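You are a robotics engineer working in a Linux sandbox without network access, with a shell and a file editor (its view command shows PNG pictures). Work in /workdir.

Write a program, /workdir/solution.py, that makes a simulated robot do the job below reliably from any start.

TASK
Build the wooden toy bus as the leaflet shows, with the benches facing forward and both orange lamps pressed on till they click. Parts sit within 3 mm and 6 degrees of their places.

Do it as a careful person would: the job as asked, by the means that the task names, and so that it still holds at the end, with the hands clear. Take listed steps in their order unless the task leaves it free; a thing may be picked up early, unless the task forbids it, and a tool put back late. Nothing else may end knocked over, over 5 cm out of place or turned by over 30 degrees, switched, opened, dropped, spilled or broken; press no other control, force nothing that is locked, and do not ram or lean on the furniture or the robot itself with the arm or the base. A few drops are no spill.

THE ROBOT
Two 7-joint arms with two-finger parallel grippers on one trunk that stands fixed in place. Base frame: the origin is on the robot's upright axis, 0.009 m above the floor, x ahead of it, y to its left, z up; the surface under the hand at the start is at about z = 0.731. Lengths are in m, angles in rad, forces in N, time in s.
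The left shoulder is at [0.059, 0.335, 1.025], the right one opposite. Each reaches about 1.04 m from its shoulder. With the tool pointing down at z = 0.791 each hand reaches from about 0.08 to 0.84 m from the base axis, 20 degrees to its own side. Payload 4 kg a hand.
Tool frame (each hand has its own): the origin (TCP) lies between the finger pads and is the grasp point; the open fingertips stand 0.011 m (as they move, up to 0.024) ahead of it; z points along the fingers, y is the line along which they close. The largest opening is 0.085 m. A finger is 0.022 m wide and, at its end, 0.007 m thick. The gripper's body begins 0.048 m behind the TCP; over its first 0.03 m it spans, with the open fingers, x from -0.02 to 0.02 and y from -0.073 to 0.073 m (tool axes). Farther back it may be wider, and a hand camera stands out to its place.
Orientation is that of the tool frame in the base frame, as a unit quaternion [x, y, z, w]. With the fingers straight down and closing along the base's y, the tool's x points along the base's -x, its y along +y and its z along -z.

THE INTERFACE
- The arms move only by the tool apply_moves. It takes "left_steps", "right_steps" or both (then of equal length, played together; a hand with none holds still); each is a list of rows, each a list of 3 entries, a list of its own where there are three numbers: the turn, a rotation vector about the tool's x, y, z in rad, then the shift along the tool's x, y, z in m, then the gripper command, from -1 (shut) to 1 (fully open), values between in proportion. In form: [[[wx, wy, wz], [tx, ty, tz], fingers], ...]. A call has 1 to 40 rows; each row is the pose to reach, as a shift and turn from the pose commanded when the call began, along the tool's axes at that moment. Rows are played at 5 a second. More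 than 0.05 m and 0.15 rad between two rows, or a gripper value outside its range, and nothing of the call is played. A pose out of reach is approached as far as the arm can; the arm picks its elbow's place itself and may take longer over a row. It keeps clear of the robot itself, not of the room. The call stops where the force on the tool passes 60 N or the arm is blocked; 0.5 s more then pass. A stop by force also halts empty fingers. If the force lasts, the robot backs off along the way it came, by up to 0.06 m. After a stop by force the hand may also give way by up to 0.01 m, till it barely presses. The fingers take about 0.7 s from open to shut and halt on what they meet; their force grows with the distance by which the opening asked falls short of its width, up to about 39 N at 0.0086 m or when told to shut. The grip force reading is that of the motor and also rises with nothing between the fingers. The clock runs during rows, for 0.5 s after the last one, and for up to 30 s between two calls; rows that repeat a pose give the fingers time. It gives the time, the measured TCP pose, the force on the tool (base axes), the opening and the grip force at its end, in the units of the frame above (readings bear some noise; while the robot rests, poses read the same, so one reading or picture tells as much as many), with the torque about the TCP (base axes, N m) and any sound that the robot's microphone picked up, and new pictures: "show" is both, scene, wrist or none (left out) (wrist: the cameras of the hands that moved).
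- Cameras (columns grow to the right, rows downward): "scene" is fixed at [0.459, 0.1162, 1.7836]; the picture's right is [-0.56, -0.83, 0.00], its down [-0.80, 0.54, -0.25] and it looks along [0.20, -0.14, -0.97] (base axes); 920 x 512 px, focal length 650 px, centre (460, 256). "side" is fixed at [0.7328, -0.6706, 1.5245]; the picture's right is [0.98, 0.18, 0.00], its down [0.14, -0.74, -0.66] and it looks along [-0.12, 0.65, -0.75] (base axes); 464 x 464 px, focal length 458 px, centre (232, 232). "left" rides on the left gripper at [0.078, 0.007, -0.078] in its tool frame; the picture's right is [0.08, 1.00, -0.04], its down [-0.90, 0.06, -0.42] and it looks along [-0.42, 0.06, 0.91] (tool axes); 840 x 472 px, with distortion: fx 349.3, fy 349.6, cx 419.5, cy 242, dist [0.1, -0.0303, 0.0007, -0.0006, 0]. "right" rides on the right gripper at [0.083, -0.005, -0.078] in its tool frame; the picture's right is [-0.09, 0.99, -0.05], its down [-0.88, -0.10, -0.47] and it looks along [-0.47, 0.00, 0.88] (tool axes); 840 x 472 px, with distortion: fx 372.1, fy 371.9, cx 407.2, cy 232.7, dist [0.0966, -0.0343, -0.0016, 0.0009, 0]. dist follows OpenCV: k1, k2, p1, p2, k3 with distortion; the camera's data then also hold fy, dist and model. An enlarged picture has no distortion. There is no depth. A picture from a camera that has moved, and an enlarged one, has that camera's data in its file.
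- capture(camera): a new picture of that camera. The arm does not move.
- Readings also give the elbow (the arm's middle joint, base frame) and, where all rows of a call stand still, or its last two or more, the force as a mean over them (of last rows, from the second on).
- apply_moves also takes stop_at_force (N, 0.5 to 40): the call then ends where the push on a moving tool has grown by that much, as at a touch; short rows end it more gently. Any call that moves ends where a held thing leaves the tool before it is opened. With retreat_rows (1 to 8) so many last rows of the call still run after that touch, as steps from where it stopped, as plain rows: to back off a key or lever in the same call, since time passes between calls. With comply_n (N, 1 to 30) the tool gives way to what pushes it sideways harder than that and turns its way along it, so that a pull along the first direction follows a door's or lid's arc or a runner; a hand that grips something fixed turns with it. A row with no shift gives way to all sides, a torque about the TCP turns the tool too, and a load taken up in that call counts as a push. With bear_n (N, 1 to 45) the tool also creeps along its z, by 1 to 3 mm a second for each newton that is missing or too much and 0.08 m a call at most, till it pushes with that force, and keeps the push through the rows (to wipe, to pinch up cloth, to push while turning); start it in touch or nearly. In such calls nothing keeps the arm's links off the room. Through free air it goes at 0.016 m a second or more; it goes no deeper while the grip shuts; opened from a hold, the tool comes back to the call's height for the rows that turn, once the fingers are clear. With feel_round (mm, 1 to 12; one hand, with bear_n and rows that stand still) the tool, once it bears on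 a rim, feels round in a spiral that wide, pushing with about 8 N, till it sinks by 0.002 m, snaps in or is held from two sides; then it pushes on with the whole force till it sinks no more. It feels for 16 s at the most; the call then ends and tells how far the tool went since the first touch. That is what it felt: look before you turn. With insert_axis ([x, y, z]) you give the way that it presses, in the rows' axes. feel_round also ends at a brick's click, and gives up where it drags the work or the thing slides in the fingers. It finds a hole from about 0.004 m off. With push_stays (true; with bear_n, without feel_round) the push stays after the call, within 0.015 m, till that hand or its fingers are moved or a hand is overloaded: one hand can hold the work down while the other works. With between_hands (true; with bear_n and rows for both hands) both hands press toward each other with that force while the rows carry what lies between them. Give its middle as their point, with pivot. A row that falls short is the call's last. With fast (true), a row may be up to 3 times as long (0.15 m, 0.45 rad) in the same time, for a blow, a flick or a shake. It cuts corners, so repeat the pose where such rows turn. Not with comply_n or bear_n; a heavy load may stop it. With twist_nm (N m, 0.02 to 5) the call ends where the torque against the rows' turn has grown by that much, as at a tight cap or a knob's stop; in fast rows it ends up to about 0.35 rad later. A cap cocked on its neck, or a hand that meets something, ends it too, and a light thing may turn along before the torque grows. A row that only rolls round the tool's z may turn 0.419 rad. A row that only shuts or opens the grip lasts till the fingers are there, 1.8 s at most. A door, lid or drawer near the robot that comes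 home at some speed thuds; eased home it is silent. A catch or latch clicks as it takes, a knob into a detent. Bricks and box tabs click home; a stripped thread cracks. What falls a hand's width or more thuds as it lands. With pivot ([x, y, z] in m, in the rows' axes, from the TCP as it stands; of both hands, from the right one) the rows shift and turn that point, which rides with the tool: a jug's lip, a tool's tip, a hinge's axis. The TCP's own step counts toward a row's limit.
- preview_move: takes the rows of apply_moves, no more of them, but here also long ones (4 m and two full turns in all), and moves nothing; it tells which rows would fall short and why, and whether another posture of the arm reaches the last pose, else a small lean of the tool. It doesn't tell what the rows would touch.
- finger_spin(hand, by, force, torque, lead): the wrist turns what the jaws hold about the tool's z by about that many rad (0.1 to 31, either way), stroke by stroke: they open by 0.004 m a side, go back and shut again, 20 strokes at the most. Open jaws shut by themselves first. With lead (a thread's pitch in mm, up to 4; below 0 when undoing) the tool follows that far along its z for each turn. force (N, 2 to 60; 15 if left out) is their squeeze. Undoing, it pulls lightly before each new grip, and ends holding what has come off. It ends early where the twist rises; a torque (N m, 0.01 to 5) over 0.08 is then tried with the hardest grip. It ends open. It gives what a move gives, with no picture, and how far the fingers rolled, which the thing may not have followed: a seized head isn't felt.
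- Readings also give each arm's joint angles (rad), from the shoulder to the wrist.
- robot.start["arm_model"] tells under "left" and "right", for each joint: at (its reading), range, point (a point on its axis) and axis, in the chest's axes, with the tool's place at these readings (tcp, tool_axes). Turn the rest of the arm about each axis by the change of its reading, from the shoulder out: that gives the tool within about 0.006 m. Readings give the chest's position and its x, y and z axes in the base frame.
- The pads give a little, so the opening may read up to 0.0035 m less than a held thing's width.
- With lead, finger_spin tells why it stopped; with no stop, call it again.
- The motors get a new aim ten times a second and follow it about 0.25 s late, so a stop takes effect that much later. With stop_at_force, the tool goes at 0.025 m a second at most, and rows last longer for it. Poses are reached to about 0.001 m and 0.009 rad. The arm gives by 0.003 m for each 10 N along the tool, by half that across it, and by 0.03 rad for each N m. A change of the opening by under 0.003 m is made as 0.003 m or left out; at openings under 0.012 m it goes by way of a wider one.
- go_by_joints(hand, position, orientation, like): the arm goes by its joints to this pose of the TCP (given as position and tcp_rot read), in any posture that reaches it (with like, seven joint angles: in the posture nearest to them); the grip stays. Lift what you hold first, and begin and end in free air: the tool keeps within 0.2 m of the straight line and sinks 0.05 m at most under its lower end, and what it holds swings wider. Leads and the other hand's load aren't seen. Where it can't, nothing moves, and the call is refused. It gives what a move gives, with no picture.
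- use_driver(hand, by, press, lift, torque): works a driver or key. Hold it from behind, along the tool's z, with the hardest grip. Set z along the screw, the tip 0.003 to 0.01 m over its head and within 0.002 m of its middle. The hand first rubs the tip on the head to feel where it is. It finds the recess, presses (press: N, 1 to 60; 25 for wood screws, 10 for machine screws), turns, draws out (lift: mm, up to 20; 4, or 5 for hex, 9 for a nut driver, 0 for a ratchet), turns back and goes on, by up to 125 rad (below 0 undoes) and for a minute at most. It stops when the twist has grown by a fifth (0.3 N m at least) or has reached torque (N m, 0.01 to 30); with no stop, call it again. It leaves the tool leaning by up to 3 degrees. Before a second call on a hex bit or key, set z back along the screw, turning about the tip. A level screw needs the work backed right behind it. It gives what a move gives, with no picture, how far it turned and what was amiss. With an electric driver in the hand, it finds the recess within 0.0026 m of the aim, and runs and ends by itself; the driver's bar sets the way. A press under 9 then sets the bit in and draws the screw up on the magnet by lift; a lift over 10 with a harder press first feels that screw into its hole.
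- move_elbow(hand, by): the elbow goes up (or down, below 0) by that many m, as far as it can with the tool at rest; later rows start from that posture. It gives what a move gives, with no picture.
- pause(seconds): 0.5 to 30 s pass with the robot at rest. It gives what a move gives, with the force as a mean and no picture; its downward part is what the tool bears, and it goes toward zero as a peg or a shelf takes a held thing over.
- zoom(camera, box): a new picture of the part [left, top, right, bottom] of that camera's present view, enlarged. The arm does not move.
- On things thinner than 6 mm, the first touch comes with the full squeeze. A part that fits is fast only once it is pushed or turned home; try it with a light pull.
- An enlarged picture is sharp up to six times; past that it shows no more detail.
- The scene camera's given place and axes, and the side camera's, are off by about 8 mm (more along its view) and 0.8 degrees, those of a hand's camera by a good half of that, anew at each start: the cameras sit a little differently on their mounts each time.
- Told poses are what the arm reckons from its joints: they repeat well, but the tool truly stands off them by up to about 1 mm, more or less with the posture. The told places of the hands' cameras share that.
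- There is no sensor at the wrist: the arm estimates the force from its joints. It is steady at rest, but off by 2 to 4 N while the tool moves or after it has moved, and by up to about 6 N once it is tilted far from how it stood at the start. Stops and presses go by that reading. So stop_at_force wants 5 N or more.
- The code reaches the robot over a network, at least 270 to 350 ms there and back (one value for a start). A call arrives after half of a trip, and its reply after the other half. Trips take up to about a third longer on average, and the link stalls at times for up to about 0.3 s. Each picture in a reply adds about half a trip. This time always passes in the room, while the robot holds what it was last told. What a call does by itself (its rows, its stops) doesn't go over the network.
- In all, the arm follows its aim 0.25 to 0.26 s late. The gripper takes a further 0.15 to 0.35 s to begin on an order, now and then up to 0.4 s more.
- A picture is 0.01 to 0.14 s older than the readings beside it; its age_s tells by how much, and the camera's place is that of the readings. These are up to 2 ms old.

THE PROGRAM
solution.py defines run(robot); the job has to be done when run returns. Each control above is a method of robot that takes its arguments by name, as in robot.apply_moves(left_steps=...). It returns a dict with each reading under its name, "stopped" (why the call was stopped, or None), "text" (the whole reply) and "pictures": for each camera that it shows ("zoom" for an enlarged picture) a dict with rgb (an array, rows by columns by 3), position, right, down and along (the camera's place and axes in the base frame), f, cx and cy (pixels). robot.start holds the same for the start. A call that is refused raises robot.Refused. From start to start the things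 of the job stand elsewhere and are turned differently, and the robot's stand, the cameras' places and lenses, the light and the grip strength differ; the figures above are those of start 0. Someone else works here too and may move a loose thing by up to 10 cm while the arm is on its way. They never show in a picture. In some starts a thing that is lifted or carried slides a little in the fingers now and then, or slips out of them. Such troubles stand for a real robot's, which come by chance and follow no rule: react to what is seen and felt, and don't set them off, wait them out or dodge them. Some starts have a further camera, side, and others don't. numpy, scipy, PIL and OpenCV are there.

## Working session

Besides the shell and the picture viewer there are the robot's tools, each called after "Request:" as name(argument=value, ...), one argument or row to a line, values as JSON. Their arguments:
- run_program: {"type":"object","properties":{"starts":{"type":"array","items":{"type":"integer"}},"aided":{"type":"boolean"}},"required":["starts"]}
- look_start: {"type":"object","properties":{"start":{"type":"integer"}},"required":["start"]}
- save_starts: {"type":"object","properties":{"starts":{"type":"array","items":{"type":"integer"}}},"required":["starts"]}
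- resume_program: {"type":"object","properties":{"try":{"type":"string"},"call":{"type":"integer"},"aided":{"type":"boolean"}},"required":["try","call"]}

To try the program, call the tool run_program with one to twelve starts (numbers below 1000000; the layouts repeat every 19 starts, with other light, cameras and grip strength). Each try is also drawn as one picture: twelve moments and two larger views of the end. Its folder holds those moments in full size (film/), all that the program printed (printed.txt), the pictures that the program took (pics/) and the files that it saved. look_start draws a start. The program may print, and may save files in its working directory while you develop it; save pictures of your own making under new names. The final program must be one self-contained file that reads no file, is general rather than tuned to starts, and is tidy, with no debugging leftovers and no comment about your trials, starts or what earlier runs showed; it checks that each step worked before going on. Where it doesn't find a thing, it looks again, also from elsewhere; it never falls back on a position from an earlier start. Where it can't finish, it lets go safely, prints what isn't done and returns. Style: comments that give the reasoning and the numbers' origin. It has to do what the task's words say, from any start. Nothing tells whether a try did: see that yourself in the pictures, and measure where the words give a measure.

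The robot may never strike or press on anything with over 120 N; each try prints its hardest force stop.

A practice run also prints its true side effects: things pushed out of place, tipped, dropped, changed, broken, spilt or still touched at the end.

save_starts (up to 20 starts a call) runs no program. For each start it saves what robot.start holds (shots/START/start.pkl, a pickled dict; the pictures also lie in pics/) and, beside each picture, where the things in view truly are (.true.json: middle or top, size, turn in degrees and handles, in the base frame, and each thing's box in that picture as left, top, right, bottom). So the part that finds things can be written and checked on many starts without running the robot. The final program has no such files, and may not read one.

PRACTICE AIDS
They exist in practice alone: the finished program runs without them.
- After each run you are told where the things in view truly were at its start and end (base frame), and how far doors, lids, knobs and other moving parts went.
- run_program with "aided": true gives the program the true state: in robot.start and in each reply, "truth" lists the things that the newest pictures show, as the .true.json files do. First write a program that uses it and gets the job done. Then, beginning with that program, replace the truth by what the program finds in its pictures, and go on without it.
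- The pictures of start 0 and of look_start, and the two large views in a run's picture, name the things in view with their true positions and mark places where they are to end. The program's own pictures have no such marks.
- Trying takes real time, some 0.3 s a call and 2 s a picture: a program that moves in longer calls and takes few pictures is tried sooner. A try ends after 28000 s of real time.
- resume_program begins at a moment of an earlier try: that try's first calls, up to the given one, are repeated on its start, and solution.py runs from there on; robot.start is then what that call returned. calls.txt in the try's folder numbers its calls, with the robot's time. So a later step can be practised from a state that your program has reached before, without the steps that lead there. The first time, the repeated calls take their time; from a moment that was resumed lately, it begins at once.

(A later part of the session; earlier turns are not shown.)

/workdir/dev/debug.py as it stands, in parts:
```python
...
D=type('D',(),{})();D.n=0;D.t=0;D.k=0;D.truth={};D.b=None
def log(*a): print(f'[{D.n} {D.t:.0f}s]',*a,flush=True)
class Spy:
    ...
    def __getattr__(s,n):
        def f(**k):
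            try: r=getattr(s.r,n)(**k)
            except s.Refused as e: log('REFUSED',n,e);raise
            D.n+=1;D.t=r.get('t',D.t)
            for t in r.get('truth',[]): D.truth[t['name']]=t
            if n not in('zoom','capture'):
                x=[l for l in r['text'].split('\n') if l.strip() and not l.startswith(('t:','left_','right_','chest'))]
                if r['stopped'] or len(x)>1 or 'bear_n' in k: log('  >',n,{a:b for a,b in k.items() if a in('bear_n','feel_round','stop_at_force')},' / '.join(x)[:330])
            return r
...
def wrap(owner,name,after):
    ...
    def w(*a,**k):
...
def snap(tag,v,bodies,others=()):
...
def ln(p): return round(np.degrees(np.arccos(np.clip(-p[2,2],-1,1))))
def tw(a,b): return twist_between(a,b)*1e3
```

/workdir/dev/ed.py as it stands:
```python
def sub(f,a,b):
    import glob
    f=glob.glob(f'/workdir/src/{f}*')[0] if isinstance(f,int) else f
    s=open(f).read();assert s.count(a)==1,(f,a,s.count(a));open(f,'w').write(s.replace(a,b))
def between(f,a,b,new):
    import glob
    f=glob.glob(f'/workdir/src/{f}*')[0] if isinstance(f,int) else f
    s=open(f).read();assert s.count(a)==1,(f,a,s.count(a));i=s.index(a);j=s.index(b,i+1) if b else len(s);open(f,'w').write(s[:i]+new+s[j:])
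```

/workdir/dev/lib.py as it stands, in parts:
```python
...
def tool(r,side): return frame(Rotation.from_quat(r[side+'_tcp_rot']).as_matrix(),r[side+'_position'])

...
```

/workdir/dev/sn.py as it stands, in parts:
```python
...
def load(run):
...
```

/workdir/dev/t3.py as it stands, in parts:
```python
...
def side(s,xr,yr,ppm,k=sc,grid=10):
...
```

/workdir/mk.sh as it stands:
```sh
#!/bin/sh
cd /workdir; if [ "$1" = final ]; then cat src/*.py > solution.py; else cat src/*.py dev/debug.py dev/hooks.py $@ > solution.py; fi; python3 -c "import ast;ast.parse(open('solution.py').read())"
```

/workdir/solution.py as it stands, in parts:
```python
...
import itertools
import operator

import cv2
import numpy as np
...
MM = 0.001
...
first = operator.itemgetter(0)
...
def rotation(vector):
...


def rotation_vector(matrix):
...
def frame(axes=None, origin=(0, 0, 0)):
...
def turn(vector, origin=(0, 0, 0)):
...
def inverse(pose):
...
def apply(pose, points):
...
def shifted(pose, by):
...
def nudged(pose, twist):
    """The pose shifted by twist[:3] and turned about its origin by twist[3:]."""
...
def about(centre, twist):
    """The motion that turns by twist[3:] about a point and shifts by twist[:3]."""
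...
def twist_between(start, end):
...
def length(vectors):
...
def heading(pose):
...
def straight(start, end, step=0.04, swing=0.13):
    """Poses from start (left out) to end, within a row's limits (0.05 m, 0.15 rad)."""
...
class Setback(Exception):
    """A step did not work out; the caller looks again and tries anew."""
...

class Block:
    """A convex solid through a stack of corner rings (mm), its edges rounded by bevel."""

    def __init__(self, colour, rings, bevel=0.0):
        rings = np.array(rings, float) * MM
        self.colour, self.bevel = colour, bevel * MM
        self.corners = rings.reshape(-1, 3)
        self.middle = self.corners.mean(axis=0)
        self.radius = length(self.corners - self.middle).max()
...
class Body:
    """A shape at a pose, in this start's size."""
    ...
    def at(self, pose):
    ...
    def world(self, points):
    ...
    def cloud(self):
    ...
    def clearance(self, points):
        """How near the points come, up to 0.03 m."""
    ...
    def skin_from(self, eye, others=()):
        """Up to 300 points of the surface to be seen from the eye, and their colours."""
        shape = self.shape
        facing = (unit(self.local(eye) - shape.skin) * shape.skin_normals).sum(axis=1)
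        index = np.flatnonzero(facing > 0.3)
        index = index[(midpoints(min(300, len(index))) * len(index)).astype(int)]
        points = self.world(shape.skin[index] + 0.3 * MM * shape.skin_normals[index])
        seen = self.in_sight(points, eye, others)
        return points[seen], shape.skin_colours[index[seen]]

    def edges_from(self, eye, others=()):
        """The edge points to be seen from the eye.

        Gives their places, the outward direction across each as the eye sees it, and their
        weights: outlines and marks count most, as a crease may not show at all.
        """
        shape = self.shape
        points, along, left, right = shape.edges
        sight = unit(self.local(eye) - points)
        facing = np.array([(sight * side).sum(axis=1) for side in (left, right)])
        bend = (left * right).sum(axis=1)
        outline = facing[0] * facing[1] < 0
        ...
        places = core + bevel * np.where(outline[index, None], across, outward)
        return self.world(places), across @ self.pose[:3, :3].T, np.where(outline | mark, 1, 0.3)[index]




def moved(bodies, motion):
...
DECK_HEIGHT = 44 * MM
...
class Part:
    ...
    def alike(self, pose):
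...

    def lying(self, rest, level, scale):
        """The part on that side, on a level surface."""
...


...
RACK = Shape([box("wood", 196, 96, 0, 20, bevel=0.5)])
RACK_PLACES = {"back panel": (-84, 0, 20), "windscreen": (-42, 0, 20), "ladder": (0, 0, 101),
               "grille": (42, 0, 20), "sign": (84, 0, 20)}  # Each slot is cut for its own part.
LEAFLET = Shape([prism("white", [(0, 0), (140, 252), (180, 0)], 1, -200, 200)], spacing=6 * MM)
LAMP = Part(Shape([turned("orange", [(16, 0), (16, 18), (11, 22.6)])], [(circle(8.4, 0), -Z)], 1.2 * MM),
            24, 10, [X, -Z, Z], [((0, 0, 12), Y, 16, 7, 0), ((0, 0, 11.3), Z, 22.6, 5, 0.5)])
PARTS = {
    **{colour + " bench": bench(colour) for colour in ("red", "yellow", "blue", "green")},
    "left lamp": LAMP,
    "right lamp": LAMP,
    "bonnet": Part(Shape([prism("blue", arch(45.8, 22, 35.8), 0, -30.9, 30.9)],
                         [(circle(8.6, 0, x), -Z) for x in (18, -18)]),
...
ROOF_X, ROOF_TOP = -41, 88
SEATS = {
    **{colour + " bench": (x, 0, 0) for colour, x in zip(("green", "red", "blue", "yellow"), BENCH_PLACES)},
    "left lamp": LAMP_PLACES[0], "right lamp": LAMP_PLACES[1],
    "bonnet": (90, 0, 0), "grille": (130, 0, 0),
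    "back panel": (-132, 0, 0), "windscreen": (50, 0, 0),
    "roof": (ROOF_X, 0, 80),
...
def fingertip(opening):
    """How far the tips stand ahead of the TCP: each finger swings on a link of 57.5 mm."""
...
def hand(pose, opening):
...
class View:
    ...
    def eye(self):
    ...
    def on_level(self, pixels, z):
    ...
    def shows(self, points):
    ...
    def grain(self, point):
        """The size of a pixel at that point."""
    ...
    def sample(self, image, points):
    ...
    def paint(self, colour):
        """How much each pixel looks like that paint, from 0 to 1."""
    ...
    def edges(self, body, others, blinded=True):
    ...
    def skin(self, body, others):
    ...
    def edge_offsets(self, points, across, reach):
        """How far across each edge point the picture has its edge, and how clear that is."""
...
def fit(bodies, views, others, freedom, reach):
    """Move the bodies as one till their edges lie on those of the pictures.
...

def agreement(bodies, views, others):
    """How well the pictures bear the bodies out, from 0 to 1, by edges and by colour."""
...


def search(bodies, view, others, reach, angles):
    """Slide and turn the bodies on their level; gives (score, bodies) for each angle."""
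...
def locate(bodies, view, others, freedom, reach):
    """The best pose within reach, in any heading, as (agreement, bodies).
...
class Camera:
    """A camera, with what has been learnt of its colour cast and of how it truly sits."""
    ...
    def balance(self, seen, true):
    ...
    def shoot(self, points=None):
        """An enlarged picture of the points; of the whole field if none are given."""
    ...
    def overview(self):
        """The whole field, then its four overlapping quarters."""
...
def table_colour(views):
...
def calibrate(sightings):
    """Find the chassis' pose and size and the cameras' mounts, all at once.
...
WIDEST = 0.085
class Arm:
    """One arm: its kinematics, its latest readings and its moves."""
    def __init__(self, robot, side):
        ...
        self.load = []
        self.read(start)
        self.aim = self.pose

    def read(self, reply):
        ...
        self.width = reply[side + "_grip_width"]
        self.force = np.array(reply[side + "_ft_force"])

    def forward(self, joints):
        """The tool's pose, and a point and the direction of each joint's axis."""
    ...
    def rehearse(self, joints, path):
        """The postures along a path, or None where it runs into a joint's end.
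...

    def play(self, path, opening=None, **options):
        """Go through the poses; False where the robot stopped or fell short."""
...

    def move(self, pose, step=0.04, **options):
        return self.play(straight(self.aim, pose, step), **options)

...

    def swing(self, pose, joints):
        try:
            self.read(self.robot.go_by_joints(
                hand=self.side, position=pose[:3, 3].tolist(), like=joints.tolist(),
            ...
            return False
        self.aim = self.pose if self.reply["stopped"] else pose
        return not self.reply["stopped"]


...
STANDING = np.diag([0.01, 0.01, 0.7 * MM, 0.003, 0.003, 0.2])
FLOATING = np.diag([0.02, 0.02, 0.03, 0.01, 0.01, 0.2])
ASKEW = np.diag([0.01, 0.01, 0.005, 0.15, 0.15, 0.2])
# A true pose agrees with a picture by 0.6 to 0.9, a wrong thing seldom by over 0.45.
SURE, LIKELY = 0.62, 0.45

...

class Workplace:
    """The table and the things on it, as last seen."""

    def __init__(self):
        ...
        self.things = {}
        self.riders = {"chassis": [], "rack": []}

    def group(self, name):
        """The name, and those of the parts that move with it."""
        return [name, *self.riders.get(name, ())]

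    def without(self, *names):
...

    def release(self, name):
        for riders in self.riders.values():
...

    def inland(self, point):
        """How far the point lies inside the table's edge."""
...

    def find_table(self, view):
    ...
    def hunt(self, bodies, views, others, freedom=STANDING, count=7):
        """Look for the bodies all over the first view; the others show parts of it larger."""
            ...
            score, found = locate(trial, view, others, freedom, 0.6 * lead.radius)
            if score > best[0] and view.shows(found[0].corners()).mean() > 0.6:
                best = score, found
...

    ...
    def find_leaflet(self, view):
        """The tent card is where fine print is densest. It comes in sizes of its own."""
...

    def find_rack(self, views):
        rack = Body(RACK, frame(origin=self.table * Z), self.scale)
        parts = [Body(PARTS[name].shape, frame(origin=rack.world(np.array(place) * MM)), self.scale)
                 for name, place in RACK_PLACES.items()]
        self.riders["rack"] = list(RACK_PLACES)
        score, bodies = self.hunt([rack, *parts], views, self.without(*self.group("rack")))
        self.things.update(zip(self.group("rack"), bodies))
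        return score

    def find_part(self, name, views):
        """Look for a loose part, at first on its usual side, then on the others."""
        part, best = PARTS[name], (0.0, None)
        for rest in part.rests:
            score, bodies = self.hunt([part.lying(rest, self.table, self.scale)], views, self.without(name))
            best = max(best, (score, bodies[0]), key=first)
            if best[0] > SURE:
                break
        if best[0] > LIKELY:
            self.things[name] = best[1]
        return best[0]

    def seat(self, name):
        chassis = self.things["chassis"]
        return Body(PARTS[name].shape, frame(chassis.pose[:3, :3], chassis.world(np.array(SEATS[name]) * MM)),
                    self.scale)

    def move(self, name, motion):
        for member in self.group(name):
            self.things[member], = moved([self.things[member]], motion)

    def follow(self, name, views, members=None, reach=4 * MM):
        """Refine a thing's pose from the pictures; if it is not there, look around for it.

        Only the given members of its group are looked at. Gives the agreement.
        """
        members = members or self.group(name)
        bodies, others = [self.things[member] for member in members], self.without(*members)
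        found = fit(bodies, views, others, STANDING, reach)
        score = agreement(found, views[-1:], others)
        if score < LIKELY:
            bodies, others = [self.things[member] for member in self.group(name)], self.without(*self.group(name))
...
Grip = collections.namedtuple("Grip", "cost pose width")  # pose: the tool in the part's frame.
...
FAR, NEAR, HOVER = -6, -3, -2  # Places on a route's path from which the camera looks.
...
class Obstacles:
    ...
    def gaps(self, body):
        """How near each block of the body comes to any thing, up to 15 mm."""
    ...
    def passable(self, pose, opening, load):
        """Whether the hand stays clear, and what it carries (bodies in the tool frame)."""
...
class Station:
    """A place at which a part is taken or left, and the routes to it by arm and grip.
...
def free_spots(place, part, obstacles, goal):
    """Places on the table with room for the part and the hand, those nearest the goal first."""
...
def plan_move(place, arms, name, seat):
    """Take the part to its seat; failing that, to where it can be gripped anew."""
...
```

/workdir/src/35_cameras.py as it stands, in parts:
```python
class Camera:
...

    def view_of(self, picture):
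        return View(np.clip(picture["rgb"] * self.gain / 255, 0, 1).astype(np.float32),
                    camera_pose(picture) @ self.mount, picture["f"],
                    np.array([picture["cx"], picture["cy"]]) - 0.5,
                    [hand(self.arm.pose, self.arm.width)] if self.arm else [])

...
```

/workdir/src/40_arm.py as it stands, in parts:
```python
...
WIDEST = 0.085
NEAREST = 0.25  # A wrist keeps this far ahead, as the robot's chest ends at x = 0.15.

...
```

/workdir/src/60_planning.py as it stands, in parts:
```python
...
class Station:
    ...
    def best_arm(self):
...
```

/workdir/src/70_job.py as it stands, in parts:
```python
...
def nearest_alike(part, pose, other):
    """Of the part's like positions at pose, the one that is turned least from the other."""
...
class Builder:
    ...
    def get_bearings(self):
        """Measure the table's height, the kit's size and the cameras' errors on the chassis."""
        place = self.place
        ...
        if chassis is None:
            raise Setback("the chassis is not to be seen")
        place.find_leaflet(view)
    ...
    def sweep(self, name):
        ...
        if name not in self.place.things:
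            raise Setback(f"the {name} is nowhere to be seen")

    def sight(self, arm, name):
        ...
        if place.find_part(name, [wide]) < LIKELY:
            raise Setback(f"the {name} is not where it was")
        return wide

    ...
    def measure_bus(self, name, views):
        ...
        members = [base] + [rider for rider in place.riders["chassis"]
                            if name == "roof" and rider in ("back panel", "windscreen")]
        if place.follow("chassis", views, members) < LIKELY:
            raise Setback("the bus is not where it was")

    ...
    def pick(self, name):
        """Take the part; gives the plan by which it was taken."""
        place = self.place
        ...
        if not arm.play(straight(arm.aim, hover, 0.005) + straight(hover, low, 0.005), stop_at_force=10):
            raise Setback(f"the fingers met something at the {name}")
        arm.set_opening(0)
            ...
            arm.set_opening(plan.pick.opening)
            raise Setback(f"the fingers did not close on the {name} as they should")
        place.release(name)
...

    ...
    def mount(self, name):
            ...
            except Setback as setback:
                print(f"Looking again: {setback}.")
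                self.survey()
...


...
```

```bash
cd /workdir; cat > src/70_motion.py <<'EOF'
# ---------------------------------------------------------------------------
# Getting about. Only one arm works at a time; the other waits beside its shoulder.
# ---------------------------------------------------------------------------

def downward(yaw, origin=(0, 0, 0)):
    return frame(rotation(yaw * Z) @ np.diag([-1.0, 1, -1]), origin)


# Out of the other arm's way and of the scene camera's, with the last joint near its middle.
PARKING = {"left": downward(3.0, (0.25, 0.6, 1.05)), "right": downward(1.5, (0.25, -0.6, 1.05))}


def corrected(route, low):
    """The route moved so that it ends at low, as long as that is about what was planned."""
    change = twist_between(route.path[-1], low)
    if length(change[:3]) > 0.012 or length(change[3:]) > 0.12:
        raise Setback("things have shifted since the move was planned")
    return route._replace(path=[nudged(pose, change) for pose in route.path])


class Pilot:
    """Takes the hands from place to place above the things on the table."""

    def __init__(self, arms, place):
        self.arms, self.place = arms, place

    def travel(self, arm, pose, joints):
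        """Go straight if that ends in the wanted posture, else by joints."""
        obstacles = Obstacles(self.place)

        def clear(poses):
            return all(obstacles.passable(pose, arm.width, arm.load) for pose in poses)

        rows = straight(arm.aim, pose)
        passed = arm.rehearse(arm.joints, rows)
        if passed and np.abs(passed[-1] - joints).max() < 0.3 and clear(rows[1:]):
            arm.go(rows)
            return
        # The joints take the hand along an arc; if that is not clear, it is drawn in and up.
        for detour in (0, 0.04, 0.1, 0.2):
            middle = (arm.joints + joints) / 2
            halfway = arm.forward(middle)[0]
            via = shifted(halfway, detour * (Z - 0.7 * X))
            passed = arm.rehearse(middle, straight(halfway, via))
            if (passed and clear(arm.forward(between)[0] for end in (arm.joints, joints)
                                 for between in np.linspace(passed[-1], end, 8, endpoint=False))
                    and (not detour or arm.swing(via, passed[-1])) and arm.swing(pose, joints)):
                return
        raise Setback(f"the {arm.side} arm found no way")

    def park(self, but=None):
        for arm in self.arms:
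            if arm is not but and not arm.parked:
                arm.rise()
                self.travel(arm, PARKING[arm.side], arm.postures(PARKING[arm.side])[0])
                arm.parked = True

    def send(self, arm, pose, joints):
        self.park(but=arm)
        arm.rise()
        arm.parked = False
        self.travel(arm, pose, joints)

    def descend(self, arm, route, stage):
        """Go down the route to that stage, joining it on the way if the hand is close to it."""
        path = route.path[:stage + 1]
        offsets = np.array([twist_between(arm.aim, pose) for pose in path])
        nearest = length(offsets[:, :3]).argmin()
        rows = straight(arm.aim, path[nearest]) + path[nearest + 1:]
        if (length(offsets[nearest, :3]) > 0.04 or length(offsets[nearest, 3:]) > 0.3
                or not arm.rehearse(arm.joints, rows + route.path[stage + 1:])):
            self.send(arm, path[0], route.joints)
            rows = path
        if not arm.load and abs(route.opening - arm.opening) > MM:
            arm.opening = route.opening
            rows += path[-1:] * (6 - len(rows))  # The fingers take up to 1.4 s.
        arm.way_back = route.path[::-1]
        arm.go(rows)

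    def look_from(self, camera, point, distance, yaw, leans):
        """Aim a hand's camera at the point, with the first lean that the arm can take, if any."""
        arm, obstacles = camera.arm, Obstacles(self.place)
        bearing = np.arctan2(*(point - arm.shoulder)[1::-1])
        for lean in leans:
            axes = turn(bearing * Z) @ turn(-lean * Y) @ downward(yaw)
            # A little above the picture's middle, the fingers are out of the way.
            pose = shifted(axes, point - apply(axes @ camera.carried, distance * (Z - 0.13 * Y)))
            postures = arm.postures(pose)
            if (postures and apply(pose, arm.wrist)[0] > NEAREST - 0.05
                    and obstacles.passable(shifted(pose, -0.03 * Z), arm.width, arm.load)):
                self.send(arm, pose, postures[0])
                return True
        return False


EOF
rm src/70_job.py; cat > src/80_job.py <<'EOF'
# ---------------------------------------------------------------------------
# The job
# ---------------------------------------------------------------------------

ATTEMPTS = 12  # For each part; one that has to be gripped anew takes two.


class Builder:
    def __init__(self, robot):
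        self.arms = [Arm(robot, side) for side in ("left", "right")]
        self.cameras = {arm: Camera(robot, arm.side, arm) for arm in self.arms}
        self.scene = Camera(robot, "scene")
        self.place = Workplace()
        self.pilot = Pilot(self.arms, self.place)

    # -- Looking around --

    def get_bearings(self):
        """Measure the table's height, the kit's size and the cameras' errors on the chassis."""
        place = self.place
        self.pilot.park()
        view = self.scene.shoot()
        place.find_table(view)
        chassis = next(filter(None, map(place.find_chassis, itertools.chain([view], self.sweep()))), None)
        if chassis is None:
            raise Setback("the chassis is not to be seen")
        place.things["chassis"] = chassis
        place.find_leaflet(view)
        paper = view.sample(view.rgb, view.skin(place.things["leaflet"], [])[0])
        if len(paper):
            self.scene.balance(np.percentile(paper, 70, axis=0), np.ones(3))
        view = self.scene.shoot()
        shots = [(self.scene, view)]
        for arm in self.arms[::-1]:
            camera = self.cameras[arm]
            # Only views that differ in distance, turn and lean tell the errors apart.
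            views = [camera.shoot() for stand in ((0.38, 1.5, (0.3, 0.1, 0.5)), (0.27, 3.1, (0.1, 0.3)),
                                                  (0.34, 4.6, (0.65, 0.45, 0.2)))
                     if self.pilot.look_from(camera, chassis.middle, *stand)]
            camera.balance(table_colour(views or [camera.shoot()]), table_colour([view]))
            shots += [(camera, seen) for seen in views]
        sightings = []
        for camera, seen in shots:
            score, (found,) = locate([chassis], seen, [], FLOATING, 0.05)
            if score > LIKELY:
                sightings.append((camera, seen, found))
        if len(sightings) < 3:
            raise Setback("the hands' cameras do not find the chassis")
        chassis = place.things["chassis"] = calibrate(sightings)
        place.scale, place.table = chassis.scale, chassis.pose[2, 3] - chassis.scale * DECK_HEIGHT
        place.find_table(view)
        place.find_leaflet(view)

    def sweep(self, centre=(0.6, 0, 0)):
        """Views of the whole table from the hands' cameras, those around the centre first."""
        level = self.place.table
        grid = np.array(list(itertools.product((0.52, 0.76), np.linspace(-0.54, 0.54, 5), [level])))
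        for point in (np.array([*centre[:2], level]), *grid[np.argsort(length(grid - centre))]):
            camera = self.cameras[min(self.arms, key=lambda arm: length(point - arm.shoulder))]
            if self.pilot.look_from(camera, point, 0.38, 3.1, (0.1, 0.4, -0.2, 0.7)):
                yield camera.shoot()

    def survey(self):
        """Find all things anew: in the scene camera, and what that misses with the hands'."""
        place = self.place
        self.pilot.park()
        views = self.scene.overview()
        place.follow("chassis", views[:1])
        place.find_rack(views)
        for name in place.loose():
            place.find_part(name, views)
        missing = [name for name in place.loose() if name not in place.things]
        for view in self.sweep(place.last_seen) if missing else ():
            if "rack" not in place.things:
                place.find_rack([view])
            missing = [name for name in missing
                       if name in place.loose() and place.find_part(name, [view]) < SURE]
            if not missing:
                break

    # -- Taking and setting down --

    def approach(self, name):
        """Bring a hand over the part; gives a plan made from what its camera sees there."""
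        place = self.place
        if name not in place.things:
            raise Setback(f"the {name} is nowhere to be seen")
        plan = plan_move(place, self.arms, name)
        for _ in range(4):
            arm, camera = plan.arm, self.cameras[plan.arm]
            self.pilot.descend(arm, plan.pick, FAR)
            view = camera.shoot()
            place.watch(name, view)
            corners = place.things[name].corners()
            close = camera.shoot(np.vstack([corners + 0.015 * way for way in (X, -X, Y, -Y)]))
            if place.confirm(name, close):
                view = close
            elif place.find_part(name, [view]) < SURE:
                raise Setback(f"the {name} is not where it was")
            plan = plan_move(place, self.arms, name, plan)
            change = twist_between(arm.aim, plan.pick.path[FAR])
            if view is close and length(change[:3]) < 0.03 and length(change[3:]) < 0.3 and plan.arm is arm:
                break
        return plan, view

    def pick(self, name):
        """Take the part; gives the plan by which it was taken."""
        place = self.place
        plan, far = self.approach(name)
        arm, route, body, others = plan.arm, plan.pick, place.things[name], place.without(name)
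        self.pilot.descend(arm, route, NEAR)
        near = self.cameras[arm].shoot(body.corners())
        found, = fit([body], [far, near], others, place.freedom(name), 3 * MM)
        if edge_agreement([found], [near], others) < FAINT:
            place.lose(name)
            raise Setback(f"the {name} is not where it was")
        place.things[name] = found
        low = found.pose @ inverse(body.pose) @ route.path[-1]
        floor = hand(low, plan.grip.width).corners()[:, 2].min() - place.table
        route = corrected(route, shifted(low, max(0, MM - floor) * Z))
        hover, low = route.path[HOVER:]
        arm.way_back = route.path[::-1]
        if not arm.play(straight(arm.aim, hover, 0.005) + straight(hover, low, 0.005), stop_at_force=10):
            raise Setback(f"the fingers met something at the {name}")
        arm.set_opening(0)
        if abs(arm.width - plan.grip.width) > 4 * MM:
            arm.set_opening(route.opening)
            raise Setback(f"the fingers did not close on the {name} as they should")
        place.lose(name)
        place.held, arm.load = name, [found.at(inverse(plan.grip.pose))]
        arm.rise()
        return plan

    def measure_grip(self, arm):
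        """See how the part truly sits in the fingers; gives the picture, blinded by the part."""
        view = self.cameras[arm].shoot()
        found = fit_in_hand(view.blinds.pop(), arm.pose, view, self.place.without())
        arm.load = moved([found], inverse(arm.pose))
        view.blinds.append(found)
        return view

    def let_go(self, arm, opening):
        self.place.held, arm.load = None, []
        arm.set_opening(max(opening, 0.0125))  # To a smaller one, the fingers go by way of a wider.

    def set_down(self, name, plan):
        """Lay the part on the table, to be gripped anew."""
        arm, route, place = plan.arm, plan.put, self.place
        self.pilot.descend(arm, route, FAR)
        place.watch(name, self.measure_grip(arm))
        if Obstacles(place).gaps(route.body).min() < 5 * MM:
            raise Setback(f"the place for the {name} is no longer free")
        route = corrected(route, route.body.pose @ inverse(arm.load[0].pose))
        self.pilot.descend(arm, route, HOVER)
        arm.play(straight(arm.aim, route.path[-1], 2 * MM), stop_at_force=8)
        self.let_go(arm, route.opening)
        place.things[name] = route.body
        arm.rise()

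    # -- Mounting --

    def measure_bus(self, name, views):
        """Place the bus by what the part is to sit on."""
        members = ["roof" if SEATS[name][2] == ROOF_TOP else "chassis"]
        if name == "roof":
            members += ["back panel", "windscreen"]
        if self.place.follow("chassis", views, members) < LIKELY:
            raise Setback("the bus is not where it was")

    def insert(self, name, plan, tolerance):
        """Line the part up in pictures that show it together with the bus, and lower it by feel.

        It is let go only if it has come within the tolerance of its seat.
        """
        place, part, arm, route = self.place, PARTS[name], plan.arm, plan.put
        views = []
        for stage in (FAR, HOVER):
            self.pilot.descend(arm, route, stage)
            views.append(self.measure_grip(arm))
            self.measure_bus(name, views)
            seat = part.nearest_alike(place.seat(name).pose, route.body.pose)
            route = corrected(route, seat @ inverse(arm.load[0].pose))
        low, depth = route.path[-1], part.depth * place.scale
        above = shifted(low, (depth + 0.004) * Z)
        arm.way_back, arm.clicked = route.path[::-1], False
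        arm.play(straight(arm.aim, above, 0.004) + [above] + straight(above, low, 2 * MM), stop_at_force=8)
        if arm.pose[2, 3] - low[2, 3] > 1.5 * MM:
            arm.bear_down(8)
        if arm.pose[2, 3] - low[2, 3] > depth - 3 * MM:
            arm.bear_down(10, feel_round=3)
        if arm.pose[2, 3] - low[2, 3] > tolerance:
            raise Setback(f"the {name} did not go home")
        if part is LAMP and not arm.clicked:
            arm.bear_down(25)
        self.let_go(arm, route.opening)
        arm.go(straight(arm.aim, route.path[HOVER], 0.008))
        return route

    def press(self, name):
        """Press a lamp with the shut fingertips, harder and harder until it clicks."""
        place, seat = self.place, self.place.seat(name)
        top = place.scale * LAMP.shape.corners[:, 2].max()
        tips = Grip(0, downward(0, (top + fingertip(0)) * Z), 0)
        station = Station(LAMP, self.arms, [tips], Obstacles(place, name), seat, 0.012, 0)
        arm = station.best_arm()
        if not arm:
            raise Setback(f"no hand reaches the {name}")
        self.pilot.descend(arm, station.route(self.arms.index(arm), 0)._replace(opening=0), HOVER)
        arm.clicked = False
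        for force in (20, 32, 45):  # Push fits take up to 45 N.
            arm.bear_down(force)
            if arm.clicked:
                break
        arm.rise()
        return arm.clicked

    def inspect(self, name, arm, route):
        """Make sure that the part sits in its place, from further off if there is doubt."""
        views = []
        for stage in (FAR, NEAR):
            arm.go(straight(arm.aim, route.path[stage], 0.03))
            views.append(self.cameras[arm].shoot())
            self.measure_bus(name, views)
            if self.place.seated(name, views):
                return
        raise Setback(f"the {name} does not sit in its place")

    def check_hands(self):
        """Note it if a part has slipped out."""
        for arm in self.arms:
            if arm.load:
                self.place.last_seen = arm.pose[:3, 3]
                arm.set_opening(0)
                if arm.width < EMPTY:
                    self.place.held, arm.load = None, []

    def mount(self, name):
        """Bring one part to its seat, whatever goes amiss on the way."""
        place, setbacks, in_doubt = self.place, 0, False
        for _ in range(ATTEMPTS):
            try:
                if in_doubt:
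                    self.check_hands()
                    self.survey()
                    in_doubt = False
                plan = plan_move(place, self.arms, name) if place.held else self.pick(name)
                if not plan.final:
                    self.set_down(name, plan)
                    continue
                # A part that has slid in the fingers is home early; so the demand eases with each try.
                route = self.insert(name, plan, min(3 + setbacks, 6) * MM)
                clicked = plan.arm.clicked
                self.inspect(name, plan.arm, route)
                if PARTS[name] is LAMP and not clicked and not self.press(name):
                    raise Setback(f"the {name} did not click")
                place.riders["chassis"].append(name)
                return
            except Setback as setback:
                print(f"Looking again: {setback}.")
                setbacks, in_doubt = setbacks + 1, True
        raise Setback(f"the {name} could not be mounted")

    def finish(self):
        """Lay down what a hand still holds, and take the hands away."""
        self.check_hands()
        for arm in self.arms:
            for body in arm.load:
                obstacles = Obstacles(self.place)
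                spots = free_spots(self.place, body, obstacles, arm.shoulder + 0.45 * X)
                poses = (downward(yaw, (*spot, obstacles.top + 0.15)) for spot in spots for yaw in range(6))
                pose = next(pose for pose in poses if arm.postures(pose))
                self.pilot.send(arm, pose, arm.postures(pose)[0])
                arm.way_back = [pose]
                low = shifted(pose, (obstacles.table + 0.03 - pose[2, 3]) * Z)
                arm.play(straight(pose, low, 0.005), stop_at_force=7)
                self.let_go(arm, arm.width + 0.02)
        self.pilot.park()


def run(robot):
    builder = Builder(robot)
    try:
        builder.get_bearings()
        builder.survey()
        for name in SEATS:
            builder.mount(name)
    except (Setback, robot.Refused) as trouble:
        undone = [name for name in SEATS if name not in builder.place.riders["chassis"]]
        print(f"Stopped, as {trouble}. Not mounted: {', '.join(undone)}.")
    try:
        builder.finish()
    except (Setback, robot.Refused) as trouble:
        print(f"The hands are not clear: {trouble}.")
EOF
python3 - <<'EOF'
exec(open('dev/ed.py').read())
sub(25,'''    def lying(self''','''    def nearest_alike(self, pose, other):
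        """Of the part's like positions at pose, the one that is turned least from the other."""
        if self.turns > 2:
            return pose @ turn(heading(inverse(pose) @ other) * Z)
        return max(self.alike(pose), key=lambda like: like[:3, 0] @ other[:3, 0])

    def lying(self''')
between(30,'def agreement(','def search(','''def edge_agreement(bodies, views, others):
    """The share of the bodies' edges that the pictures show where they should be."""
    rows = []
    for view, body in itertools.product(views, bodies):
        points, across, weights = view.edges(body, [*others, *bodies])
        tolerance = max(0.7 * MM, 0.9 * view.grain(body.middle))
        offsets, strength = view.edge_offsets(points, across, 2.5 * tolerance)
        rows.append((weights, np.minimum(2.5 * strength, 1) * np.exp(-(offsets / tolerance) ** 2)))
    weights, found = map(np.concatenate, zip(*rows))
    # A few points count for little. A hole that shows may be all that tells a part's underside.
    marks = found[weights == MARK]
    return weights @ found / (weights.sum() + 5) + 0.1 * (marks - 0.5).sum() / (len(marks) + 5)


def agreement(bodies, views, others):
    """How well the pictures bear the bodies out, from 0 to 1, by edges and by colour."""
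    likeness = [np.zeros(3)]
    for view, body in itertools.product(views, bodies):
        points, colours = view.skin(body, [*others, *bodies])
        likeness += [view.sample(view.paint(colour), points[colours == colour])
                     for colour in set(colours)]
    return edge_agreement(bodies, views, others) * min(1.0, 0.25 + np.concatenate(likeness).mean())


def fit_in_hand(body, tool, view, others):
    """Fit a held part. The pads let it slide along the tool's x and z, and swivel about its y."""
    axes, pinch = tool[:3, :3], apply(tool, 0.014 * Z)
    freedom = np.kron(np.eye(2), axes)
    freedom[:3, 3:] = np.cross(axes.T, body.middle - pinch).T
    freedom *= (3 * MM, 0.5 * MM, 3 * MM, 0.01, 0.08, 0.01)
    results = []
    # If it does not sit as it did, it has most likely slid down or swung round.
    for sag, swivel in itertools.product((0, 0.006, 0.012, -0.006), (0, 0.15, -0.15, 0.35, -0.35)):
        guess = moved([body], about(pinch, np.concatenate([sag * axes[:, 2], swivel * axes[:, 1]])))
        found = fit(guess, [view], others, freedom, 5 * MM)
        results.append((edge_agreement(found, [view], others) - 0.03 * bool(results), found[0]))
        if results[-1][0] > 0.85:
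            break
    return max(results, key=first)[1]


''')
sub(20,'''        return self.world(places), across @ self.pose[:3, :3].T, np.where(outline | mark, 1, 0.3)[index]



''','''        weights = np.select([mark, outline], [MARK, OUTLINE], CREASE)[index]
        return self.world(places), across @ self.pose[:3, :3].T, weights

''')
sub(20,'''class Block:''','''# How much an edge of each kind counts. In flat light, a crease may not show at all.
OUTLINE, MARK, CREASE = 1.0, 0.9, 0.3


class Block:''')
sub(20,'''and their
        weights: outlines and marks count most, as a crease may not show at all.''','''and their weights.''')
between(40,'    def play(','    def swing(','''    def play(self, path, **options):
        """Go through the poses; False where the robot stopped or fell short."""
        fingers = 2 * min(self.opening / WIDEST, 1) - 1
        for begin in range(0, len(path), 40):
            poses = path[begin:begin + 40]
            steps = [inverse(self.aim) @ pose for pose in poses]
            rows = [[rotation_vector(step).tolist(), step[:3, 3].tolist(), float(fingers)]
                    for step in steps]
            self.read(self.robot.apply_moves(**{self.side + "_steps": rows}, **options))
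            if self.reply["stopped"] or "out of reach" in self.reply["text"]:
                self.aim, self.readings = self.pose, 0
                return False
            # Rows count from the commanded pose, which is not told. After a stop it is taken as
            # the mean of the readings since, as each of them is off by about 0.4 mm.
            self.readings += 1
            self.aim = nudged(poses[-1], twist_between(poses[-1], self.pose) / self.readings)
        return True

    def go(self, path):
        if not self.play(path):
            raise Setback(f"the {self.side} arm was stopped ({self.reply['stopped']})")

    def bear_down(self, force, **options):
        """Push straight down with that force for 1.5 s."""
        self.play([self.aim] * 8, bear_n=force, insert_axis=(-self.aim[2, :3]).tolist(), **options)
        self.aim, self.readings = self.pose, 0

    def set_opening(self, opening):
        self.opening = opening
        self.play([self.aim] * 3)

''')
sub(40,'''        self.aim = self.pose if self.reply["stopped"] else pose
        return not self.reply["stopped"]''','''        if self.reply["stopped"]:
            self.aim, self.readings = self.pose, 0
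            raise Setback(f"the {self.side} arm was stopped ({self.reply['stopped']})")
        self.aim, self.readings = pose, 20
        return True

    def rise(self):
        """Go back up the route on which the hand came down, slowly at first."""
        higher = [pose for pose in self.way_back if pose[2, 3] > self.aim[2, 3] + 5 * MM]
        if higher:
            self.go(straight(self.aim, higher[0], 0.008) + higher[1:])
        self.way_back = []''')
sub(40,'''    def swing(self, pose, joints):
''','''    def swing(self, pose, joints):
        """Go by joints; False where the robot finds no way."""
''')
sub(40,'''        self.read(start)
        self.aim = self.pose
''','''        self.clicked = False
        self.read(start)
        self.aim, self.readings = self.pose, 1
''')
sub(40,'''        self.force = np.array(reply[side + "_ft_force"])
''','''        self.clicked |= bool(re.search("heard:.*(snap|click)", reply["text"]))
''')
sub(40,'''NEAREST = 0.25''','''EMPTY = 0.004  # No part is thinner than 7 mm.
NEAREST = 0.25''')
sub(10,'import operator\n','import operator\nimport re\n')
sub(50,'SURE, LIKELY = 0.62, 0.45','SURE, LIKELY, FAINT = 0.62, 0.45, 0.35')
sub(50,'''        self.riders = {"chassis": [], "rack": []}
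''','''        self.riders = {"chassis": [], "rack": []}
        self.askew = set()
        self.held = None
        self.last_seen = 0.6 * X
''')
between(50,'    def release(','    def inland','''    def loose(self):
        """The parts that lie about; large and gaudy ones first, as they are surest to be found."""
        placed = [*self.riders["chassis"], *self.riders["rack"], self.held]
        return sorted((name for name in PARTS if name not in placed),
                      key=lambda name: ("green" in name, -PARTS[name].shape.radius))

    def lose(self, name):
        """Note that a part has left its place."""
        self.last_seen = self.things.pop(name).middle
        self.askew.discard(name)
        self.riders["rack"] = [rider for rider in self.riders["rack"] if rider != name]

    def freedom(self, name):
        return ASKEW if name in self.askew else STANDING

''')
sub(50,'''            if score > best[0] and view.shows(found[0].corners()).mean() > 0.6:''','''            if (score > best[0] and view.shows(found[0].corners()).mean() > 0.6
                    and not overlaps(found[0], others)):''')
sub(50,'''class Workplace:''','''def overlaps(body, others):
    """Whether the body reaches into another by more than the errors of seeing allow."""
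    return any(min(other.clearance(body.cloud()), body.clearance(other.cloud())) < -3.5 * MM
               for other in others if other.shape is not LEAFLET)


class Workplace:''')
between(50,'    def find_rack(','    def seat(','''    def find_rack(self, views):
        if "rack" in self.things:
            self.follow("rack", views[:1])
            return
        rack = Body(RACK, frame(origin=self.table * Z), self.scale)
        parts = [on(rack, name, place) for name, place in RACK_PLACES.items()]
        score, bodies = self.hunt([rack, *parts], views, self.without(*RACK_PLACES))
        if score > LIKELY:
            self.riders["rack"] = list(RACK_PLACES)
            self.things.update(zip(self.group("rack"), bodies))

    def find_part(self, name, views):
        """Look for a loose part: where it was, then anywhere on the table, on any side.

        It is taken to be where it was until it is clearly seen elsewhere. Gives the agreement.
        """
        part, others = PARTS[name], self.without(name)
        best, known = 0.0, self.things.get(name)
        if known is None and name in RACK_PLACES and "rack" in self.things:
            known = on(self.things["rack"], name, RACK_PLACES[name])
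        if known:
            found = fit([known], views[-4:], others, self.freedom(name), 6 * MM)
            best = agreement(found, views[-4:], others)
            if best > LIKELY:
                self.things[name] = found[0]
        for rest in part.rests:
            if best > SURE:
                break
            score, found = self.hunt([part.lying(rest, self.table, self.scale)], views, others)
            if score > max(best, LIKELY + 0.1 * (name in self.things)):
                best, self.things[name] = score, found[0]
                self.askew.discard(name)
        return best

    def watch(self, wanted, view):
        """Note what has been moved within 0.15 m of where a hand's camera looks."""
        centre = view.on_level(view.centre, self.table)
        if wanted in self.riders["rack"]:
            self.follow("rack", [view], reach=8 * MM)
        for name in self.loose():
            body = self.things.get(name)
            if (name != wanted and body and length(body.middle - centre) < 0.15
                    and len(view.edges(body, self.without(name))[0]) > 0.7 * len(body.edges_from(view.eye)[0])):
                self.find_part(name, [view])

    def confirm(self, name, view):
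        """Settle from close by how a part lies; False if it is not there."""
        body, part, others = self.things[name], PARTS[name], self.without(name)
        if name in self.riders["rack"] or name in self.askew:
            found = fit([body], [view], others, self.freedom(name), 4 * MM)
            score = edge_agreement(found, [view], others) + LIKELY - FAINT
        else:
            score, found = locate([body], view, others, STANDING, 0.012)
            for rest in part.rests if score < 0.8 or name in self.handled else ():
                guess = moved([part.lying(rest, self.table, self.scale)], frame(origin=body.middle * (1, 1, 0)))
                score, found = max((score, found), locate(guess, view, others, STANDING, 0.015), key=first)
        self.things[name] = found[0]
        if score < LIKELY:
            self.lose(name)
        return score >= LIKELY

    def seated(self, name, views):
        """Whether the part is seen in its seat, well within the 3 mm and 6 degrees asked for."""
        seat, others = self.seat(name), self.without(name)
        found, = fit([seat], views, others, ASKEW * 0.3, 4 * MM)
        like = PARTS[name].nearest_alike(seat.pose, found.pose)
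        right = length(found.middle - seat.middle) < 2.3 * MM and length(twist_between(like, found.pose)[3:]) < 0.08
        self.things[name] = seat if right else found
        self.askew.add(name)
        if edge_agreement([found], views, others) < LIKELY:
            self.lose(name)
            return False
        return right

''')
between(50,'    def seat(self','    def move(','''    def seat(self, name):
        return on(self.things["chassis"], name, SEATS[name])

''')
sub(50,'''def overlaps(''','''def on(base, name, place):
    """The part of that name, at a place (mm) on the chassis or the rack."""
    return Body(PARTS[name].shape, frame(base.pose[:3, :3], base.world(np.array(place) * MM)), base.scale)


def overlaps(''')
sub(50,'''        self.held = None
''','''        self.held = None
        self.handled = set()
''')
sub(50,'''        self.askew.discard(name)
        self.riders["rack"] =''','''        self.askew.discard(name)
        self.handled.add(name)
        self.riders["rack"] =''')
sub('dev/debug.py',"def log(*a): print(f'[{D.n} {D.t:.0f}s]',*a,flush=True)","D.w=time.time()\ndef log(*a): print(f'[{D.n} {D.t:.0f}]',*a,flush=True)")
sub('dev/debug.py',"not l.startswith(('t:','left_','right_','chest'))]","not l.startswith(('t:','left_','right_','chest')) and 'allow a turn' not in l]")
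sub('dev/debug.py',"len(x)>1 or 'bear_n' in k:","x:")
EOF
cat > dev/hooks.py <<'EOF'
wrap(None,'plan_move',lambda P,pl,arms,n,*a:log('plan',n,P.arm.side,f'{P.cost:.1f} w{P.grip.width*1e3:.0f} o{P.pick.opening*1e3:.0f} lean {ln(P.pick.path[-1]) if P.pick.path else "-"}/{ln(P.put.path[-1])}','' if P.final else 'RELAY',f'{D.dt:.0f}s'))
wrap(None,'calibrate',lambda b,S:log('calib',len(S),round(b.scale,4),b.pose[:3,3]*1e3,round(b.pose[2,3]-b.scale*DECK_HEIGHT,4),[round(float(agreement([b],[s[1]],[])),2) for s in S]))
def th(w,n): return [w.things[n]] if n in w.things else []
wrap(Workplace,'find_part',lambda r,w,n,V:(r<SURE or (D.dt>.5 and D.n>30)) and log('find',n,f'{r:.2f} {D.dt:.0f}s',w.things[n].middle*1e3 if n in w.things else '',snap('find '+n,V[0],th(w,n),w.without(n))))
wrap(Builder,'survey',lambda r,b:log('survey done',f'{D.dt:.0f}s'))
wrap(Builder,'mount',lambda r,b,n:log('MOUNTED',n,f'wall {time.time()-D.w:.0f} cpu {time.process_time():.0f}'))
def sc(w,n,V): return f'{edge_agreement(th(w,n),V,w.without(n)):.2f}/{agreement(th(w,n),V,w.without(n)):.2f}' if th(w,n) else 'LOST'
wrap(Workplace,'confirm',lambda r,w,n,v:log(' confirm',sc(w,n,[v]),snap('confirm '+n,v,th(w,n),w.without(n))))
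wrap(Workplace,'seated',lambda r,w,n,V:log(' seated',r,tw(w.seat(n).pose,D.fit[0].pose),sc(w,n,V),snap('seated '+n,V[-1],D.fit,w.without(n))))
def afit(r,B,V,O,*a):
    D.fit=r
    if sys._getframe(2).f_code.co_name=='pick': log(' near',tw(B[0].pose,r[0].pose),f'{edge_agreement(r,V[-1:],O):.2f}',snap('near',V[-1],r,O))
wrap(None,'fit',afit)
wrap(Builder,'pick',lambda P,b,n:log(' picked width',round(P.arm.width*1e3,1),round(P.grip.width*1e3,1)))
wrap(None,'fit_in_hand',lambda r,b,t,v,O:log(' grip',tw(inverse(t)@b.pose,inverse(t)@r.pose),f'{edge_agreement([r],[v],O):.2f}',snap('grip',v,[r],O)))
_follow=Workplace.follow
def follow(w,n,V,members=None,**k):
    m=members or w.group(n);old=w.things[m[0]].pose;r=_follow(w,n,V,members,**k)
    log(' follow',m[0],tw(old,w.things[m[0]].pose),f'{r:.2f}',snap('follow '+n,V[-1],[w.things[x] for x in m],w.without(*m)));return r
Workplace.follow=follow
wrap(Arm,'play',lambda r,arm,path,*a,**k:('stop_at_force' in k or 'bear_n' in k) and log('  guarded' if 'stop_at_force' in k else f'  bear {k["bear_n"]}',r,tw(path[-1],arm.pose),arm.reply[arm.side+'_ft_force']))
_init=Builder.__init__
def init(s,r): _init(s,r);D.b=s
Builder.__init__=init
ATTEMPTS=6
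_run=run
def run(robot):
    so=sys.stdout;sys.stdout=open('log.txt','w')
    try: _run(Spy(robot))
    finally:
        sys.stdout.close();sys.stdout=so;L=open('log.txt').read().split('\n')
        print('\n'.join([l[:110] for l in L if l and l[0]!='['][:12]+[l for l in L if 'MOUNTED' in l][-1:]))
EOF
./mk.sh; python3 -m pyflakes solution.py 2>&1 | head
```

```text
python3.13: No module named pyflakes
```

```bash
cd /workdir; python3 - <<'EOF'
exec(open('dev/ed.py').read())
sub(35,'''                    [hand(self.arm.pose, self.arm.width)] if self.arm else [])''','''                    [hand(arm.pose, arm.width), *moved(arm.load, arm.pose)] if arm else [])''')
sub(35,'''    def view_of(self, picture):
''','''    def view_of(self, picture):
        arm = self.arm
''')
sub(50,'''            if best > LIKELY:
                self.things[name] = found[0]
''','''            if best > LIKELY:
                best, self.things[name] = best + 0.1, found[0]
''')
between(80,'                clicked = plan.arm.clicked','                place.riders["chassis"].append','''                if not plan.arm.clicked:
                    self.inspect(name, plan.arm, route)
                    if PARTS[name] is LAMP:
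                        self.press(name)
                place.things[name] = place.seat(name)
''')
sub(80,'''        arm.rise()
        return arm.clicked
''','''        arm.rise()
        if not arm.clicked:
            raise Setback(f"the {name} did not click")
''')
EOF
./mk.sh
```

```text
(no output)
```

Request:
run_program(
  starts=[202,205],
)

```text
start 202: the program ran to its end; ended at 1068 s after 292 calls; force stops 0; side effects: none; picture: runs/011_start202/film.png
truly, at the start (base frame, m): toy bus chassis middle [0.579, -0.167, 0.774], turned -104.0 degrees; green toy bench middle [0.751, 0.295, 0.759], turned 165.0 degrees; red toy bench middle [0.805, -0.011, 0.759], turned -175.0 degrees; blue toy bench middle [0.541, -0.52, 0.759], turned 30.0 degrees; yellow toy bench middle [0.478, -0.15, 0.759], turned -52.0 degrees; blue toy bonnet middle [0.676, 0.32, 0.755], turned 27.0 degrees; green back panel middle [0.66, 0.22, 0.795], turned 168.0 degrees; white windscreen frame middle [0.652, 0.18, 0.795], turned 168.0 degrees; orange toy ladder middle [0.644, 0.14, 0.798], turned 168.0 degrees; silver toy grille middle [0.635, 0.1, 0.77], turned 168.0 degrees; red roof sign middle [0.627, 0.06, 0.765], turned 168.0 degrees; yellow toy roof middle [0.736, -0.191, 0.749], turned -96.0 degrees; red toy drum middle [0.417, -0.277, 0.754], turned -122.0 degrees; brown toy trunk middle [0.699, -0.36, 0.754], turned -79.0 degrees; toy coffee bale middle [0.637, -0.413, 0.756], turned 147.0 degrees; silver toy churn middle [0.477, -0.444, 0.759], turned 176.0 degrees
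truly, at the end (base frame, m): toy bus chassis middle [0.582, -0.155, 0.774], turned -104.0 degrees; green toy bench middle [0.606, -0.059, 0.802], turned -104.0 degrees; red toy bench middle [0.596, -0.097, 0.802], turned -104.0 degrees; blue toy bench middle [0.587, -0.135, 0.802], turned -104.0 degrees; yellow toy bench middle [0.578, -0.173, 0.802], turned -104.0 degrees; blue toy bonnet middle [0.676, 0.32, 0.755], turned 27.0 degrees; green back panel middle [0.66, 0.22, 0.795], turned 168.0 degrees; white windscreen frame middle [0.652, 0.18, 0.795], turned 168.0 degrees; orange toy ladder middle [0.644, 0.14, 0.798], turned 168.0 degrees; silver toy grille middle [0.635, 0.1, 0.77], turned 168.0 degrees; red roof sign middle [0.627, 0.06, 0.765], turned 168.0 degrees; yellow toy roof middle [0.736, -0.191, 0.749], turned -96.0 degrees; red toy drum middle [0.417, -0.277, 0.754], turned -122.0 degrees; brown toy trunk middle [0.699, -0.36, 0.754], turned -79.0 degrees; toy coffee bale middle [0.637, -0.413, 0.756], turned 147.0 degrees; silver toy churn middle [0.477, -0.444, 0.759], turned 176.0 degrees
Looking again: the left lamp does not sit in its place.
Looking again: the left lamp is nowhere to be seen.
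Looking again: the left lamp is nowhere to be seen.
Looking again: the left lamp is nowhere to be seen.
Looking again: the left lamp is nowhere to be seen.
Looking again: the left lamp is nowhere to be seen.
Stopped, as the left lamp could not be mounted. Not mounted: left lamp, right lamp, grille, bonnet, back panel
[101 295] MOUNTED yellow bench wall 351 cpu 60

start 205: the program ran to its end; ended at 848 s after 300 calls; force stops 0; side effects: none; picture: runs/011_start205/film.png
truly, at the start (base frame, m): toy bus chassis middle [0.569, -0.092, 0.785], turned -89.0 degrees; green toy bench middle [0.47, -0.376, 0.77], turned 35.0 degrees; red toy bench middle [0.457, 0.035, 0.77], turned -33.0 degrees; blue toy bench middle [0.587, 0.196, 0.77], turned 158.0 degrees; yellow toy bench middle [0.612, 0.368, 0.77], turned -107.0 degrees; blue toy bonnet middle [0.475, 0.288, 0.765], turned 31.0 degrees; green back panel middle [0.711, 0.262, 0.806], turned -174.0 degrees; white windscreen frame middle [0.715, 0.221, 0.806], turned -174.0 degrees; orange toy ladder middle [0.72, 0.18, 0.809], turned -174.0 degrees; silver toy grille middle [0.724, 0.139, 0.78], turned -174.0 degrees; red roof sign middle [0.729, 0.099, 0.776], turned -174.0 degrees; yellow toy roof middle [0.726, -0.144, 0.759], turned -70.0 degrees; red toy drum middle [0.585, -0.265, 0.764], turned 166.0 degrees; brown toy trunk middle [0.436, -0.162, 0.764], turned 167.0 degrees; toy coffee bale middle [0.781, -0.441, 0.767], turned -65.0 degrees; silver toy churn middle [0.694, -0.335, 0.769], turned -50.0 degrees
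truly, at the end (base frame, m): toy bus chassis middle [0.569, -0.101, 0.785], turned -89.0 degrees; green toy bench middle [0.567, -0.002, 0.813], turned -89.0 degrees; red toy bench middle [0.568, -0.041, 0.813], turned -89.0 degrees; blue toy bench middle [0.569, -0.079, 0.813], turned -89.0 degrees; yellow toy bench middle [0.57, -0.119, 0.813], turned -89.0 degrees; blue toy bonnet middle [0.571, -0.189, 0.808], turned 91.0 degrees; green back panel middle [0.567, 0.028, 0.829], turned -179.0 degrees; white windscreen frame middle [0.57, -0.15, 0.829], turned -179.0 degrees; orange toy ladder middle [0.72, 0.18, 0.809], turned -174.0 degrees; silver toy grille middle [0.572, -0.228, 0.804], turned -178.0 degrees; red roof sign middle [0.728, 0.099, 0.776], turned -174.0 degrees; yellow toy roof middle [0.54, -0.505, 0.759], turned 180.0 degrees; red toy drum middle [0.585, -0.265, 0.764], turned 166.0 degrees; brown toy trunk middle [0.436, -0.162, 0.764], turned 167.0 degrees; toy coffee bale middle [0.781, -0.441, 0.767], turned -65.0 degrees; silver toy churn middle [0.694, -0.335, 0.769], turned -50.0 degrees
Looking again: the bus is not where it was.
Looking again: the bus is not where it was.
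Looking again: the bus is not where it was.
Looking again: the bus is not where it was.
Looking again: the bus is not where it was.
Looking again: the bus is not where it was.
Stopped, as the roof could not be mounted. Not mounted: roof, drum, trunk, bale, churn, ladder, sign.
[230 578] MOUNTED windscreen wall 736 cpu 76
```

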